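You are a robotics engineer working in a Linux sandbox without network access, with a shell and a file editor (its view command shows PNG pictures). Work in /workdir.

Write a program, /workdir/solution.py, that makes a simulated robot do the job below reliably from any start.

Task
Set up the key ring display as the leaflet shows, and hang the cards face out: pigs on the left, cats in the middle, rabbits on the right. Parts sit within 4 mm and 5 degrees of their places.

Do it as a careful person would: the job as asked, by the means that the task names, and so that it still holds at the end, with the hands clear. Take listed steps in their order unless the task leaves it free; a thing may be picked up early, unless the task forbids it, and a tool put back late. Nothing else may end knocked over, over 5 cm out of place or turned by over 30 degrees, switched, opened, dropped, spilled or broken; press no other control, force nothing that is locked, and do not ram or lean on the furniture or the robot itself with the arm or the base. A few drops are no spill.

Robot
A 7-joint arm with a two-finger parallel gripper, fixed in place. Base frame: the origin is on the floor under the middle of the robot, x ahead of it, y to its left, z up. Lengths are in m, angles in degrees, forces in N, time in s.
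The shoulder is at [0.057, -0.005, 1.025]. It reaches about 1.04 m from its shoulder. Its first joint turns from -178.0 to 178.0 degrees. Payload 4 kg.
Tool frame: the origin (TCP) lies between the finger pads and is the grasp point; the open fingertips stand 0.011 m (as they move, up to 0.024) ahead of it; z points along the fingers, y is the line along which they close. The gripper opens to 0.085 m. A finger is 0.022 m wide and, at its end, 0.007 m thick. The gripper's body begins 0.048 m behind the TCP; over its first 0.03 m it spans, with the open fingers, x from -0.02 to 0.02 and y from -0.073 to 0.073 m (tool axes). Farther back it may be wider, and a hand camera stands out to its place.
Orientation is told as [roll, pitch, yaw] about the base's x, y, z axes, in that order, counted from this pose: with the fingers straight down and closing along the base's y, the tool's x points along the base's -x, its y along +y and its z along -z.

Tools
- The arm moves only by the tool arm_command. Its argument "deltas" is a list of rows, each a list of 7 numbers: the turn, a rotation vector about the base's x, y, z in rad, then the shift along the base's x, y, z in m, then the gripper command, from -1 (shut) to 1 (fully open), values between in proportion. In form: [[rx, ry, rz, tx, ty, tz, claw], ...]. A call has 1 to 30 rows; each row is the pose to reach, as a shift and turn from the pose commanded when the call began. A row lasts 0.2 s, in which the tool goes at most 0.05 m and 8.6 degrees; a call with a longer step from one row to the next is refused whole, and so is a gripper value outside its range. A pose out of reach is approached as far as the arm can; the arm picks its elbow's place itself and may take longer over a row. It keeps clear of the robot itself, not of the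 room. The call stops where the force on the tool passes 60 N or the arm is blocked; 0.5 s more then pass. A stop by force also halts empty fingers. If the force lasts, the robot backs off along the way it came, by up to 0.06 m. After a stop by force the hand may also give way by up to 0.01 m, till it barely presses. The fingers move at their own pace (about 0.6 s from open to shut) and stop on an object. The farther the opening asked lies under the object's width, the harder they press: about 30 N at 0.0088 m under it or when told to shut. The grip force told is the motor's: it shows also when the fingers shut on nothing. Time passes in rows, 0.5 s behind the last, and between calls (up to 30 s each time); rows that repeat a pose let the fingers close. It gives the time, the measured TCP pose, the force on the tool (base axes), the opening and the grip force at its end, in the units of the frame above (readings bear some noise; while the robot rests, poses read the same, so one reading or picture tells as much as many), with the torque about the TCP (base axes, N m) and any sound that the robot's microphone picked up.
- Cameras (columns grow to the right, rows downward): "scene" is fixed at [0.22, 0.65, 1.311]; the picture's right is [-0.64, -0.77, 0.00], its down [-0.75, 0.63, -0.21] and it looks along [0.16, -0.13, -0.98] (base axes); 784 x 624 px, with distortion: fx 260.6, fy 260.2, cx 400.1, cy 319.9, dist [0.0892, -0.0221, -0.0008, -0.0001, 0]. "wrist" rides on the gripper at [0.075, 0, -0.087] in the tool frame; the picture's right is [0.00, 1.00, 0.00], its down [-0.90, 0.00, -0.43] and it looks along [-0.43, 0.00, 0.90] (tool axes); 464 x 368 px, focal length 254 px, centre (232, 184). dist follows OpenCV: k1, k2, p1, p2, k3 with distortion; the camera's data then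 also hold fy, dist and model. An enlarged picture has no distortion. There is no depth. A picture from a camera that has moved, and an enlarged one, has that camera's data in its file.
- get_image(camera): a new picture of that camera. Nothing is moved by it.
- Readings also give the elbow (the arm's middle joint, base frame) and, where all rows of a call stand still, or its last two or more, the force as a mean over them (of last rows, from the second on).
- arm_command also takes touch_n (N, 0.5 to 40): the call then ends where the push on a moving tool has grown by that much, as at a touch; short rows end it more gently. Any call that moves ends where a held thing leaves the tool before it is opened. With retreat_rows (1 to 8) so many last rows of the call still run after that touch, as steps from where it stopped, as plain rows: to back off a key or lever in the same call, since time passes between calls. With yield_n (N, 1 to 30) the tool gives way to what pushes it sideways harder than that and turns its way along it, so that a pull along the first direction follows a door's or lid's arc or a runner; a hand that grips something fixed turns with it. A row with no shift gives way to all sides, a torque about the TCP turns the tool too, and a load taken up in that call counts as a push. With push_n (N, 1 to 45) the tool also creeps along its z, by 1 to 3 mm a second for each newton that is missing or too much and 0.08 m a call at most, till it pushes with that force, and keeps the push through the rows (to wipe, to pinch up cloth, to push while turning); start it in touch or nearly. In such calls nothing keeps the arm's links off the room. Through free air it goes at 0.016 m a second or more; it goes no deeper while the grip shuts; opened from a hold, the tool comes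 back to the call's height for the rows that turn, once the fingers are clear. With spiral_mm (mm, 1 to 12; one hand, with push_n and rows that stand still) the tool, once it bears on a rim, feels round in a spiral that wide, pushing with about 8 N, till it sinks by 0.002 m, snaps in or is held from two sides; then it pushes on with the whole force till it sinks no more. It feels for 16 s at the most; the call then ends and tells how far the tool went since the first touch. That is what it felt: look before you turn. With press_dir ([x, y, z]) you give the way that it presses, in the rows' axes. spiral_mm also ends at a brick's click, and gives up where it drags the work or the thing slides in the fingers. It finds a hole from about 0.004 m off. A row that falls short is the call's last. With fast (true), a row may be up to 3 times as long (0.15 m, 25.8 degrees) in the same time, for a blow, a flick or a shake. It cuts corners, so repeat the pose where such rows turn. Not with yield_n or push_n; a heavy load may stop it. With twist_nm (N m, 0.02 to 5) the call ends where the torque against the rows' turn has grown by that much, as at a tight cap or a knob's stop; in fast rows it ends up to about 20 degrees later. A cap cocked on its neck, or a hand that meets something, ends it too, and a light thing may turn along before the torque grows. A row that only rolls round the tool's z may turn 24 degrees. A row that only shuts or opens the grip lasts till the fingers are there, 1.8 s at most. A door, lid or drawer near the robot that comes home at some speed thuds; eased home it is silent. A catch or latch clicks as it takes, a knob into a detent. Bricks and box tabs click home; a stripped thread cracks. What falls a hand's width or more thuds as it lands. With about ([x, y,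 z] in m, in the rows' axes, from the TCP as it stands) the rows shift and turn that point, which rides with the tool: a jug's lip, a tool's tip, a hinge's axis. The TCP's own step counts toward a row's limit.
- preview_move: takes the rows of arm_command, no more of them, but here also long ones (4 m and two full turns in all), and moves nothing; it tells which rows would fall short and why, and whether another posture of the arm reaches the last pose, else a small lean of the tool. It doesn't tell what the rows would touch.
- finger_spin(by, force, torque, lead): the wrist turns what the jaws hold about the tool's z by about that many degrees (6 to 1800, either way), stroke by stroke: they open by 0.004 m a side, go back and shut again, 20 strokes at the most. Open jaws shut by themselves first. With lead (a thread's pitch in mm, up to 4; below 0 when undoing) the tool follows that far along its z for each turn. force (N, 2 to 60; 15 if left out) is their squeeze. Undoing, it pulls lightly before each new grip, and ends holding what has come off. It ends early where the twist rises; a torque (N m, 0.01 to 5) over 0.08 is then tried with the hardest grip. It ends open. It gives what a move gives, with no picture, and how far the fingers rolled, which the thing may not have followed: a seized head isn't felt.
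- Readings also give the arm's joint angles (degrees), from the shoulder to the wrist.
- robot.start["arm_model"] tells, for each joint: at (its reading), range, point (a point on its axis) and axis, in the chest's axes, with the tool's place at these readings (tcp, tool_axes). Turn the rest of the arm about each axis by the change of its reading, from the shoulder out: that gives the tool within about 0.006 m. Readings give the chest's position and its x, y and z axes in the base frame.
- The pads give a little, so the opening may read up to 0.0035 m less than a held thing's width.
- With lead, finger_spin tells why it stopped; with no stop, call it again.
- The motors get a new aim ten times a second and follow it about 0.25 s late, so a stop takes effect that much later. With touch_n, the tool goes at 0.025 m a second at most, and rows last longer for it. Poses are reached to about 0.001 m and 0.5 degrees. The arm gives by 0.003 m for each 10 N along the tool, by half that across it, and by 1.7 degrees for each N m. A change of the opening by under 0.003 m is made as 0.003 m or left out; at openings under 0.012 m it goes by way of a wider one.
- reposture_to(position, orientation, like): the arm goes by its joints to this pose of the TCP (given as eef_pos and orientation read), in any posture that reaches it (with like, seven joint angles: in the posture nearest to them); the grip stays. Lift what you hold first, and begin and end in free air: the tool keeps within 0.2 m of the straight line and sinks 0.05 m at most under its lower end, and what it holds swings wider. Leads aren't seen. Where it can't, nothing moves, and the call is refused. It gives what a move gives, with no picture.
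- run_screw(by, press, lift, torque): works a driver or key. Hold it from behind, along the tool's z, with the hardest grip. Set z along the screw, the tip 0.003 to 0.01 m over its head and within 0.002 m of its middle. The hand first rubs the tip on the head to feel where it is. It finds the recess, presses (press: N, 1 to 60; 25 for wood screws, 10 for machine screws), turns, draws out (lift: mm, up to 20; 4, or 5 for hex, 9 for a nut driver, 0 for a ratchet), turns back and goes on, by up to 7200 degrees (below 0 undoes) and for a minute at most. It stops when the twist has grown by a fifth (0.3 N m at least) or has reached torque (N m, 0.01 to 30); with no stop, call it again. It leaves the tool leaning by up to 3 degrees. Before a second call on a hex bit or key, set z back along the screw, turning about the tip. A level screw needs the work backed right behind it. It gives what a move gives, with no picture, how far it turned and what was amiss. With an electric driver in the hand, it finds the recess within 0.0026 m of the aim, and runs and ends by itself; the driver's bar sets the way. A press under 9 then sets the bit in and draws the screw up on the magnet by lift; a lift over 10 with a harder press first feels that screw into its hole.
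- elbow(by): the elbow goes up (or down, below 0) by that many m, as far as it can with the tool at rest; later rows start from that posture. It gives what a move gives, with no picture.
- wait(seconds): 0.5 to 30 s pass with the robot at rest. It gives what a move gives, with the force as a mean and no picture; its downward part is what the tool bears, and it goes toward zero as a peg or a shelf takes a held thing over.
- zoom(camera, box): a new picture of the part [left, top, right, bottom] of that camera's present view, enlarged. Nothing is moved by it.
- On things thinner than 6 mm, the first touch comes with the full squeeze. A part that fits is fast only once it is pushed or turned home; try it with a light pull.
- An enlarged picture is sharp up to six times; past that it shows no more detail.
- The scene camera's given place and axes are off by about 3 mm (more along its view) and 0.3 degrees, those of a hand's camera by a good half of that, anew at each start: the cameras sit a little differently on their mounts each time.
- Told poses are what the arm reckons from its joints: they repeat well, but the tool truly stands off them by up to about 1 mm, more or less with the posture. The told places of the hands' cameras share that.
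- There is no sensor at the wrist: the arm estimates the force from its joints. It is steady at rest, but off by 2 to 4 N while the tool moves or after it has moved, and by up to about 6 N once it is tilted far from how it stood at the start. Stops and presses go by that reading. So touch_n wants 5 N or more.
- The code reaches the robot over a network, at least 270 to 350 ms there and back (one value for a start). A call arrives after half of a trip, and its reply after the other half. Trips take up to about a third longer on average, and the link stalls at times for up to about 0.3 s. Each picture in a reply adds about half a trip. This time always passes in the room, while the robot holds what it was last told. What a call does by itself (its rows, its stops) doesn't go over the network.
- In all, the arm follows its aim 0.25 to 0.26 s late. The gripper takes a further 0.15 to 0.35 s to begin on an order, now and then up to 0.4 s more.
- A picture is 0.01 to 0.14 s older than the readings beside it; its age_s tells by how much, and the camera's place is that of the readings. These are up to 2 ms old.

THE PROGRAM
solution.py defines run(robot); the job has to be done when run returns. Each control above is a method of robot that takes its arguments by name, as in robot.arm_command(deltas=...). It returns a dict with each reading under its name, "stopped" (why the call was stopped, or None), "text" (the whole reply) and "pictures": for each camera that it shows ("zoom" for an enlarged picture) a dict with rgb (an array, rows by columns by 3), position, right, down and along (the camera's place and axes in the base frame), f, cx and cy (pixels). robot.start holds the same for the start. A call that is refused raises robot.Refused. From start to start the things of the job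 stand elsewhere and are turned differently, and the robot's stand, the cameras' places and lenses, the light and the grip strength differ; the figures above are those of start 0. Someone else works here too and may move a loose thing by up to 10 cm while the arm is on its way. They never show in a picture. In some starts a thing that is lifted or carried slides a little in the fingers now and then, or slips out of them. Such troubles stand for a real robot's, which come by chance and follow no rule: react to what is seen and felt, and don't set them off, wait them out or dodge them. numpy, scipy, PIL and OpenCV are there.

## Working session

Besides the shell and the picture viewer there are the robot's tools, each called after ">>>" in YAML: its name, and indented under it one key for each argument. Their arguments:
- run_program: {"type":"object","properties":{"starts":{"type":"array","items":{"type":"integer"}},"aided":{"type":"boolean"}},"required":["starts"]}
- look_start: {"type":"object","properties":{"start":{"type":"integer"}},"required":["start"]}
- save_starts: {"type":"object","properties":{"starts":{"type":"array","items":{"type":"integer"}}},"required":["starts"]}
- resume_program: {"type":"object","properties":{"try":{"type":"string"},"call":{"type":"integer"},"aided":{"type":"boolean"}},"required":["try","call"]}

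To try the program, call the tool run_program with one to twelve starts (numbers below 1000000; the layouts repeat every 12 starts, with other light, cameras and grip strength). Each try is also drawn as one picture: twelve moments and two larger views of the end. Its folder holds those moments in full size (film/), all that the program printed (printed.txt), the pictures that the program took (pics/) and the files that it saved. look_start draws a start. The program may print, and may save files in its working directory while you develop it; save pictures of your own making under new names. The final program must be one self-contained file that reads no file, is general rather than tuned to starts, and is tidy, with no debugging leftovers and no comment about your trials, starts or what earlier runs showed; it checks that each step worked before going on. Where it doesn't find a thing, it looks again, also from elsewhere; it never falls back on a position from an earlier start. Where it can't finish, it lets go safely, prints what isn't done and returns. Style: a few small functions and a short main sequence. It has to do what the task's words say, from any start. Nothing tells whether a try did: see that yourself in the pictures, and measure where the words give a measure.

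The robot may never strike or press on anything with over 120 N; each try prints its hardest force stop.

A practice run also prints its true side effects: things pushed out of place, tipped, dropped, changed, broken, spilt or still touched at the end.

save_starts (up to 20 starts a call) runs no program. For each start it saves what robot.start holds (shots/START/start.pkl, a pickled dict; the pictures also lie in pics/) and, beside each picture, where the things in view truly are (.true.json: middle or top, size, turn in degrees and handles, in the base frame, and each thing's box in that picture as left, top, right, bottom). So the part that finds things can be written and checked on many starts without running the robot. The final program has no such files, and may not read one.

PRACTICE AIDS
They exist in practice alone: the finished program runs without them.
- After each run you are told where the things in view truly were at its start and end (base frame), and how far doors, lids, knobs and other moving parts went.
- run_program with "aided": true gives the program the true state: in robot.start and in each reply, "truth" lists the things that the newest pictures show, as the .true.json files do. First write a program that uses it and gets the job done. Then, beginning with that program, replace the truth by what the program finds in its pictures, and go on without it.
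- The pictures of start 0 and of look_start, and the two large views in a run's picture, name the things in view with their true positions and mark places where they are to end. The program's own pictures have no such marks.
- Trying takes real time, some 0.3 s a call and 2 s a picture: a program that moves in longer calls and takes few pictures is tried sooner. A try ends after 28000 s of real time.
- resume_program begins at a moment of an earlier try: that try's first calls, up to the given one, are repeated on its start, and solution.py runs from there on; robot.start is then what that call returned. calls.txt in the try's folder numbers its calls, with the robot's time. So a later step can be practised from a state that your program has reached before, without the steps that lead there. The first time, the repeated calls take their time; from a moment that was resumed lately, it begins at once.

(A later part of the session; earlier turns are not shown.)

```bash
cd /workdir && wc -l src/* && ls runs | tail -20
```

```text
06:35 run 068 = normal aided 35..44
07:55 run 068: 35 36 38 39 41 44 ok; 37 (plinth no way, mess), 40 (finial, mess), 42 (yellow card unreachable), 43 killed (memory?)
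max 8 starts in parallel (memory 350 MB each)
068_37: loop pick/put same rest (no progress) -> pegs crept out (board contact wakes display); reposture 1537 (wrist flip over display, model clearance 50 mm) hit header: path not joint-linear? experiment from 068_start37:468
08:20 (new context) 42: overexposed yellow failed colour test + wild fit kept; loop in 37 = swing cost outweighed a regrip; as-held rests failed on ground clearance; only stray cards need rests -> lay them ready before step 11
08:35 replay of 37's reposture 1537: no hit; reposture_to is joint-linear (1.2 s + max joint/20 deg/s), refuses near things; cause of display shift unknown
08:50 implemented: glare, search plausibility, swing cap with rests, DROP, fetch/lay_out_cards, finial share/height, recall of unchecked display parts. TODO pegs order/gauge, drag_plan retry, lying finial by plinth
   184 src/a_geometry.py
   101 src/b_kinematics.py
   208 src/c_motion.py
   107 src/d_shapes.py
   143 src/e_kit.py
   306 src/f_vision.py
   211 src/g_bench.py
   114 src/h_camera.py
   323 src/i_plan.py
   389 src/j_look.py
   353 src/k_handle.py
   110 src/l_job.py
  2549 total
066_start26
066_start28
066_start30
066_start31
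066_start32
066_start34
067_start2
068_start35
068_start36
068_start37
068_start38
068_start39
068_start40
068_start41
068_start42
068_start43
068_start44
069_start37
070_start37
071_start37
```

```bash
cd /workdir && cat src/k_handle.py
```

```text
# ---------------------------------------------------------------- handling

GOOD_ENOUGH = 5.0
LIGHT_SQUEEZE = 2.2 * MM
LOOSE = 2 * MM
DROP = 3.5 * MM


class Handler:
    """Picks things up and puts them in their places."""

    def __init__(self, eyes):
        self.eyes, self.arm, self.camera, self.bench = eyes, eyes.arm, eyes.camera, eyes.bench
        self.width, self.misses = OPEN, {}

    def plan_pick(self, things, goals):
        """The thing, grip, tool pose and posture with which one of the things gets to a goal best, and whether it
        gets there in one go; or None."""
        best = (np.inf, None)
        for with_rests in (False, True):
            for thing in things:
                ways = options(self.bench, self.camera, thing, place_of(self.bench, thing), GRIPS[thing.kind], False)
                if ways.costs.min() < best[0]:
                    between = rests(self.bench, thing) if with_rests else []
                    _, onward, postures, direct = stages(self.bench, self.camera, thing, goals, between)
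                    costs, tools, joints = ways.best(postures, with_rests)
                    k = (costs + onward).argmin()
                    plan = thing, GRIPS[thing.kind][k], tools[k], joints[k], direct[k]
                    best = min(best, (costs[k] + onward[k], plan), key=itemgetter(0))
            if best[0] < GOOD_ENOUGH:
                break
        return best[1]

    def plan_put(self, goals, rests_only):
        """The best place to go on to with the held thing as it sits in the fingers, and the tool pose there."""
        thing, grip = self.arm.held, Grip(inv(self.arm.hold), self.width, 0)
        for with_rests in (False, True):
            between = rests(self.bench, thing) if with_rests else []
            ways = [options(self.bench, self.camera, thing, replace(place, drop=DROP), [grip], True) for place in goals + between]
            costs, tools, _ = zip(*[way.best(self.arm.joints, with_rests) for way in ways])
            costs = np.ravel(costs) + np.minimum(stages(self.bench, self.camera, thing, goals, between)[0], 50)
            costs[:len(goals)] += np.inf if rests_only else 0
            if costs.min() < GOOD_ENOUGH:
                break
        if np.isinf(costs.min()):
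            raise Trouble(f"there is no place for the {thing.kind.shape.name} as it is held")
        return (goals + between)[costs.argmin()], tools[costs.argmin()][0]

    def pick(self, thing, grip, tool, posture):
        """Take a thing and lift it out. Nothing is taken where a close look shows that the grip won't do."""
        arm, bench = self.arm, self.bench
        (back,), (lifted,) = hand_way(place_of(bench, thing), tool[None])
        arm.fingers(grip.width + PLAY)
        arm.travel(back[-1], bench.obstacles(), [tool, lifted[-1]], posture)
        relative, views = inv(thing.pose) @ tool, []
        for mm in (0.7, 0.5) if self.eyes.check_store(thing) else (3, 1):
            moved = self.eyes.sight(thing, views, mm)
            place, planned, tool = place_of(bench, thing), tool, thing.pose @ relative
            if moved > 8 * MM or np.isinf(hand_costs(bench, thing, place, tool[None], [grip.width], False)[0]):
                bench.failures.append(planned)
                return
            tool = shift(-Z * min(self.misses.get(thing, 0), 3) * 0.6 * MM) @ tool
            arm.go(tool @ at(z=-28))
        if grip.width + PLAY > OPEN:
            tool = self.scoop(thing.pose, grip.width, tool)
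        if not (arm.feel(tool, tool[:3, 2], 4 * MM) or apart(arm.tool, tool)[0] < 3 * MM) or not self.grasp(thing, grip):
            self.misses[thing] = self.misses.get(thing, 0) + 1
            self.withdraw(thing.kind)
            raise Trouble(f"the {thing.kind.shape.name} could not be taken")
        if arm.line(shift(place.out * (place.depth + HANDLING[thing.kind].lift * MM)) @ arm.tool, 8 * MM):
            raise Trouble(f"the {thing.kind.shape.name} did not come out")
        self.eyes.check_hold()

    def scoop(self, T, width, tool):
        """Get the fingers round a board at T that is nearly as wide as they open: lean the hand so that one finger
        goes down first, push the board flush with it, and let the other down. Gives the tool pose for the grip then."""
        inward, up = T[:3, 2] * np.copysign(1, T[2, 2]), T[:3, 1] * -np.sign(T[:3, 1] @ tool[:3, 2])
        edge = facing(up, np.cross(inward, up), origin(T) - inward * width / 2)
        poses = [edge @ at(y=over, z=height) @ turn(X, lean) @ inv(edge) @ tool
                 for over, height, lean in ((-3, 20, 7), (-3, 7, 7), (2.5, 7, 7), (4, 7, 0), (4.3, 0, 0))]
        self.arm.go(poses[0])
        self.arm.follow(np.concatenate([straight(A, B, 2 * MM, 1) for A, B in zip(poses, poses[1:])]), touch_n=10)
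        return poses[-1]

    def grasp(self, thing, grip):
        """Close the fingers on a thing. Gives whether they hold it."""
        self.width = grip.width
        self.arm.fingers(grip.width - HANDLING[thing.kind].squeeze * MM)
        if -4 * MM < self.arm.width - grip.width < 2.5 * MM and self.arm.reply["gripper_force"] > 2:
            seen = inv(self.arm.tool) @ Place(thing.kind, thing.pose).turned_like(self.arm.tool @ inv(grip.pose))
            thing.pose = self.arm.tool @ nudged(inv(grip.pose), step_between(inv(grip.pose), seen) * [0, 1, 0, 1, 0, 1])
            self.arm.gripped = self.arm.width
            self.arm.take(thing)
        return self.arm.held is thing

    def withdraw(self, kind, *first):
        """Go on through any poses given, let go, and draw the hand back, all without a pause."""
        arm, last = self.arm, first[-1] if first else self.arm.tool
        poses = np.array([*first, last, last, last, *straight(last, last @ at(z=-HANDLING[kind].back), 8 * MM)])
        arm.held = None
        arm.rows(step_between(arm.tool, poses), np.where(np.arange(len(poses)) > len(first), self.width + PLAY, arm.asked))

    def tool_at(self, place, gap):
        """The tool pose with which the held thing is out of the mouth of a place by gap."""
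        return shift((place.depth + gap) * place.out) @ place.turned_like(self.arm.tool @ self.arm.hold) @ inv(self.arm.hold)

    def short_of(self, place):
        """How far the held thing still has to go into a place."""
        return (origin(self.arm.tool @ self.arm.hold) - origin(place.pose)) @ place.out

    def lower(self, place, aside):
        """Bring the held thing into a place, feeling its way. Gives whether it got there, or so deep into a socket that
        it will sink there by itself."""
        legs = [(-5 * MM, MM)] * (place.depth > 0.012) + [(4 * MM - place.depth, 4 * MM)] * (not 0 < place.depth <= 0.012)
        legs += [(-place.depth - HANDLING[place.kind].press * MM, MM)]
        all(self.arm.feel(shift(aside) @ self.tool_at(place, gap), -place.out, 1.2 * pace) for gap, pace in legs)
        deep = place.depth - 0.011 if place.out[2] > 0.9 else 0
        return self.short_of(place) < (max(min(0.45 * place.depth, 5 * MM), deep) if place.mouths else 0.01)

    def slide(self, place, aside):
        """Let the held panel down its grooves, with a light grip that keeps it from jamming. Gives whether it got so
        near its seat that it will sink there by itself."""
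        entered = self.arm.feel(shift(aside) @ self.tool_at(place, -14 * MM), -place.out, 1.8 * MM)
        if self.eyes.check_hold() < 3 * MM and entered:
            self.arm.fingers(self.width - 3 * MM)
            self.arm.feel(shift(aside) @ self.tool_at(place, -place.depth - 3 * MM), -place.out, 3 * MM, 9)
        return self.short_of(place) < 0.02

    def leant_on(self, place, stood):
        """How far the display has been pushed back from where a place stood. It gives way before the arm feels it."""
        self.eyes.follow_place(place)
        FITLOG(None, 'push left %.1f yield %.1f' % (self.short_of(place) / MM, (stood - origin(place.pose)) @ place.out / MM), *[0] * 5)
        return (stood - origin(place.pose)) @ place.out

    def on_rim(self, place, stood):
        """Whether the held peg has stayed out of its hole."""
        return self.leant_on(place, stood) > 1.1 * MM or self.short_of(place) > 9.2 * MM

    def thread(self, place, aside):
        """Start the held card on its peg, and bring it on if neither gives way. Gives whether it got there."""
        followed = replace(place)
        self.eyes.follow_place(followed)
        self.arm.line(shift(aside) @ self.tool_at(place, -5 * MM), 1.5 * MM, touch_n=12)
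        return (self.leant_on(followed, origin(followed.pose)) < 2 * MM and self.eyes.check_hold() < 3 * MM
                and self.lower(place, aside))

    def wiggle(self, place):
        """Circle with the held peg against the rim of its hole, widest the way that the camera judges worst."""
        closing, share = self.arm.tool[:3, 1], np.linspace([0], [1], 17)[1:]
        circles = 2.4 * np.sin(4 * np.pi * share) * unit(np.cross(closing, place.out)) + np.cos(4 * np.pi * share) * closing
        self.arm.follow(shift(np.sin(np.pi * share) ** 0.5 * circles * MM) @ self.arm.tool)

    def push(self, place, aside):
        """Start the held peg in its hole, with a light grip that lets it turn into line. Gives whether it has gone in."""
        started = shift(aside) @ self.tool_at(place, -4 * MM)
        self.arm.fingers(self.width - LIGHT_SQUEEZE)
        self.eyes.follow_place(place)
        stood = origin(place.pose)
        self.arm.line(started, 2 * MM, touch_n=12)
        if self.on_rim(place, stood):
            self.wiggle(place)
            return not self.on_rim(place, stood)
        return True

    def way_home(self, place, tool, left):
        """Tool poses that push a peg on by what is left of its way, and a little more."""
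        return straight(tool, shift(-(left + MM) * place.out) @ tool, 2.5 * MM)

    def reseat(self, step):
        """Take a peg that has worked loose by its tip, raise that into line with the hole, and push it home again."""
        arm, peg, place = self.arm, self.bench.placed[step], located(self.bench, step)
        costs, tools, _ = options(self.bench, self.camera, peg, place, GRIPS[PEG], True).best()
        if np.isinf(costs.min()):
            raise Trouble("a loose peg can't be reached")
        self.width, relative = GRIPS[PEG][costs.argmin()].width, inv(place.pose) @ tools[costs.argmin()]
        arm.fingers(self.width + PLAY)
        arm.travel(place.pose @ relative @ at(z=-40), self.eyes.obstacles(), [place.pose @ relative])
        self.eyes.follow_place(place)
        if (out := self.eyes.gauge(peg, place)) is None:
            return
        arm.go(shift(origin(peg.pose @ at(z=25)) - origin(place.pose @ at(z=25))) @ place.pose @ relative, 8 * MM)
        arm.fingers(self.width - LIGHT_SQUEEZE)
        in_line = place.pose @ at(y=-1, z=out / MM) @ relative
        self.withdraw(PEG, *straight(arm.tool, in_line, 2.5 * MM), *self.way_home(place, in_line, out))
        peg.pose = place.rest

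    def firm_pegs(self):
        """Push home the pegs that two looks show to be well out: one that has just been seen so, and those under
        cards, which creep out while the display is leant on."""
        placed = self.bench.placed
        suspects = [step for step in placed if step.kind is PEG and apart(placed[step].pose, located(self.bench, step).rest)[0] > LOOSE]
        first = self.eyes.looseness(suspects + [step.mouths[0][0] for step in placed if step.kind in CARDS])
        second = self.eyes.looseness([step for step in first if first[step] > LOOSE])
        for step in second:
            if first[step] + second[step] > 2 * LOOSE:
                self.reseat(step)

    def insert(self, place, miss):
        """Try to bring the held thing into a place and let it go there, aiming so far to the side that the camera
        judges worst. Gives whether it went in."""
        aside = miss * unit(np.cross(self.arm.tool[:3, 1], place.out) + 0.25 * rng.normal(size=3))
        aside -= (aside @ place.out) * place.out
        if place.mouths:
            self.arm.go(shift(aside) @ self.tool_at(place, 9 * MM))
            self.eyes.check_hold()
            self.arm.go(shift(aside) @ self.tool_at(place, 4 * MM))
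        firm, pushed = self.arm.asked, place.kind is PEG and place.drawn in STEPS
        enter = {PEG: self.push, PANEL: self.slide, **dict.fromkeys(CARDS, self.thread)} if place.drawn in STEPS else {}
        if enter.get(place.kind, self.lower)(place, aside):
            self.withdraw(place.kind, *self.way_home(place, self.arm.tool, self.short_of(place)) if pushed else [])
        elif self.arm.asked != firm:
            self.arm.fingers(firm)
        return not self.arm.held

    def put(self, place, tool):
        """Set the held thing into a place. It stays in the hand where it has slid so that the way has to be planned anew."""
        arm, thing = self.arm, self.arm.held
        (back,), (lifted,) = hand_way(place, tool[None])
        arm.travel(lifted[-1], self.eyes.obstacles(), [tool, back[-1]])
        if self.eyes.check_hold() > 4 * MM:
            return
        for miss in np.array([0, 1.3, -1.3, 0.3, 2.6, -2.6] if place.mouths else [0]) * MM:
            self.eyes.check_mouths(place)
            if self.insert(place, miss):
                break
            arm.line(self.tool_at(place, HANDLING[thing.kind].lift * MM), 5 * MM)
        else:
            raise Trouble(f"the {thing.kind.shape.name} did not go in")
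        self.eyes.check_seat(thing, place)

    @contextmanager
    def trying(self, tool):
        """Note the tool pose of a step that fails, so that another one is preferred from then on."""
        try:
            yield
        except Trouble as trouble:
            self.bench.failures += [tool] * (not isinstance(trouble, Slipped))
            raise

    def bring(self, things, goals, to_last_rest=False):
        """Take one of the things to one of the goals, by way of rests if need be, or only to where it can go on from
        in one go. A doubtful thing does not go into the display. Gives the thing, or None if none can be gripped."""
        arm = self.arm
        for turn_number in range(14):
            if arm.held:
                things = [arm.held]
                place, tool = self.plan_put(goals, to_last_rest or arm.held.doubtful and goals[0].drawn in STEPS)
                with self.trying(tool):
                    self.put(place, tool)
                if place in goals and not arm.held:
                    return things[0]
                continue
            for thing in things:
                if thing.doubtful:
                    self.eyes.read(thing)
            plan = self.plan_pick(things, goals)
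            if not plan:
                return None
            thing, grip, tool, posture, direct = plan
            if direct and to_last_rest:
                return thing
            with self.trying(tool):
                self.pick(thing, grip, tool, posture)
            self.bench.failures += [tool] * (turn_number > 4)
        raise Trouble(f"the {things[0].kind.shape.name} does not get to its place")

    def park(self, thing, shunned=NO_BOXES):
        """Put a thing out of the way. Gives whether that could be done."""
        places = rests(self.bench, thing, shunned)
        return bool(places and self.bring([thing], places))

    def set_down(self, thing):
        """Lower the held thing onto the freest spot of the board, however it sits in the fingers, and let go."""
        arm, bench = self.arm, self.bench
        tools = products(bench.frame @ SPOTS[::2], SPINS[::3], facing(-Z, X))
        tools = shift(Z * (bench.frame[2, 3] - apply(tools[0] @ arm.boxes(), CORNERS)[..., 2].min())) @ tools
        worth = clearance(tools[:, None] @ arm.boxes(), bench.boxes(thing), 0.06) - 0.02 * efforts(tools[:, None])[1].min(1)
        worth -= 0.1 * norm(origin(tools) - origin(bench.frame), axis=1)
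        for tool in tools[np.argsort(-worth)[:8]]:
            if arm.reach(shift(0.05 * Z) @ tool, self.eyes.obstacles(), [tool]):
                arm.feel(shift(-0.03 * Z) @ tool, -Z, 3 * MM)
                self.withdraw(thing.kind)
                bench.things.remove(thing)
                return

    def shove(self, thing, count=1500):
        """Draw a thing into the open with the shut fingertips pressed on it. Gives whether there is a way."""
        arm, bench = self.arm, self.bench
        points, areas = surface_of(thing, 999)
        points = points[unit(areas)[:, 2] > 0.6]
        if place_of(bench, thing).mouths or not len(points):
            return False
        tools = facing(rng.normal(size=(count, 3)) * 0.35 - Z, rng.normal(size=(count, 3)), rng.choice(points, count))
        moves = shift(rng.normal(size=(count, 1, 3)) * [0.05, 0.05, 0] * np.linspace([0], [1], 7))
        tools = tools @ shift(-Z * fingertip(0))
        ways = np.concatenate([(tools @ at(z=-50))[:, None], moves @ tools[:, None]], 1)
        room = clearance((moves[:, :, None] @ thing.boxes).reshape(count * 7, -1, 4, 4), bench.boxes(thing), 0.05).reshape(count, -1)
        ends = origin(moves[:, -1] @ thing.pose)
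        worth = room[:, -1] - 0.2 * norm(ends - origin(plinth_goal(bench) @ at(y=-100)), axis=1) - 0.3 * norm(origin(tools) - origin(thing.pose), axis=1)
        worth[(room.min(1) < min(room[0, 0], 0.01) - 2 * MM) | ~within(bench.frame @ box(1000, (-150, 300), 2000), ends)] = -np.inf
        worth[clearance((ways[:, :, None] @ hand_boxes(0)).reshape(count, -1, 4, 4), bench.boxes(thing)) < 2 * MM] = -np.inf
        worth -= 0.01 * efforts(ways[:, [0, 1, -1]], bench.obstacles(thing))[1].min(1)
        if np.isinf(worth.max()):
            return False
        above, first, *_, last = ways[worth.argmax()]
        arm.fingers(0)
        arm.travel(above, bench.obstacles(), [first, last])
        arm.feel(shift(-5 * MM * Z) @ first, unit(origin(first) - origin(above)), 3 * MM, 5)
        arm.line(shift(origin(last) - origin(first)) @ arm.tool, 5 * MM, push_n=5, press_dir=[0, 0, -1])
        arm.line(arm.tool @ at(z=-50), 10 * MM)
        thing.pose = shift((origin(last) - origin(first)) / 2) @ thing.pose
        if not self.eyes.examine(thing):
            raise Trouble(f"the {thing.kind.shape.name} has gone astray")
        return True

    def free(self, things, goal):
        """Move away a loose neighbour that keeps the hand from these things or from their goal, or else shove one of them."""
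        bench, bodies = self.bench, np.concatenate([all_boxes(things), goal.pose @ goal.kind.shape.boxes])
        zones = shift(np.array([origin(thing.pose) for thing in (*things, goal)])) @ box(160, 160, 400)
        others = [other for other in bench.loose(GRIPS) if other not in things and clearance(other.boxes[None], zones)[0] < 0]
        others.sort(key=lambda other: clearance(other.boxes[None], bodies, 0.1)[0])
        everything, bench.things = bench.things, [thing for thing in bench.things if thing not in others]
        culprits = others if others and self.plan_pick(things, [goal]) else []
        bench.things = everything
        nearest = sorted(things, key=lambda thing: apart(thing.pose, goal.pose)[0])
        if not (any(self.park(other, zones) for other in culprits) or any(map(self.shove, culprits + nearest))):
            raise Trouble(f"the {things[0].kind.shape.name} can't be reached")

    def fetch(self, things, step, to_last_rest=False):
        """Bring one of the things to a step's place, and clear the way if need be. Gives that thing."""
        for _ in range(6):
            things, goal = [thing for thing in things if thing in self.bench.things], located(self.bench, step)
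            if not things:
                raise Trouble(f"a {step.kind.shape.name} is not to be seen")
            if brought := self.bring(things, [goal], to_last_rest):
                return brought
            self.free(things, goal)
        raise Trouble(f"the {step.kind.shape.name} can't be reached")

    def lay_out_cards(self):
        """Turn the stray cards so that each can be hung in one go: once cards hang, work on the bench loosens their pegs."""
        for step in FIRST_CARDS:
            for card in self.bench.loose([step.kind]):
                if not place_of(self.bench, card).mouths:
                    self.fetch([card], step, to_last_rest=True)

    def carry_out(self, step):
        """Do one step of the leaflet."""
        if step is FIRST_CARDS[0]:
            self.lay_out_cards()
        self.bench.placed[step] = self.fetch(self.bench.loose([step.kind]), step)
```

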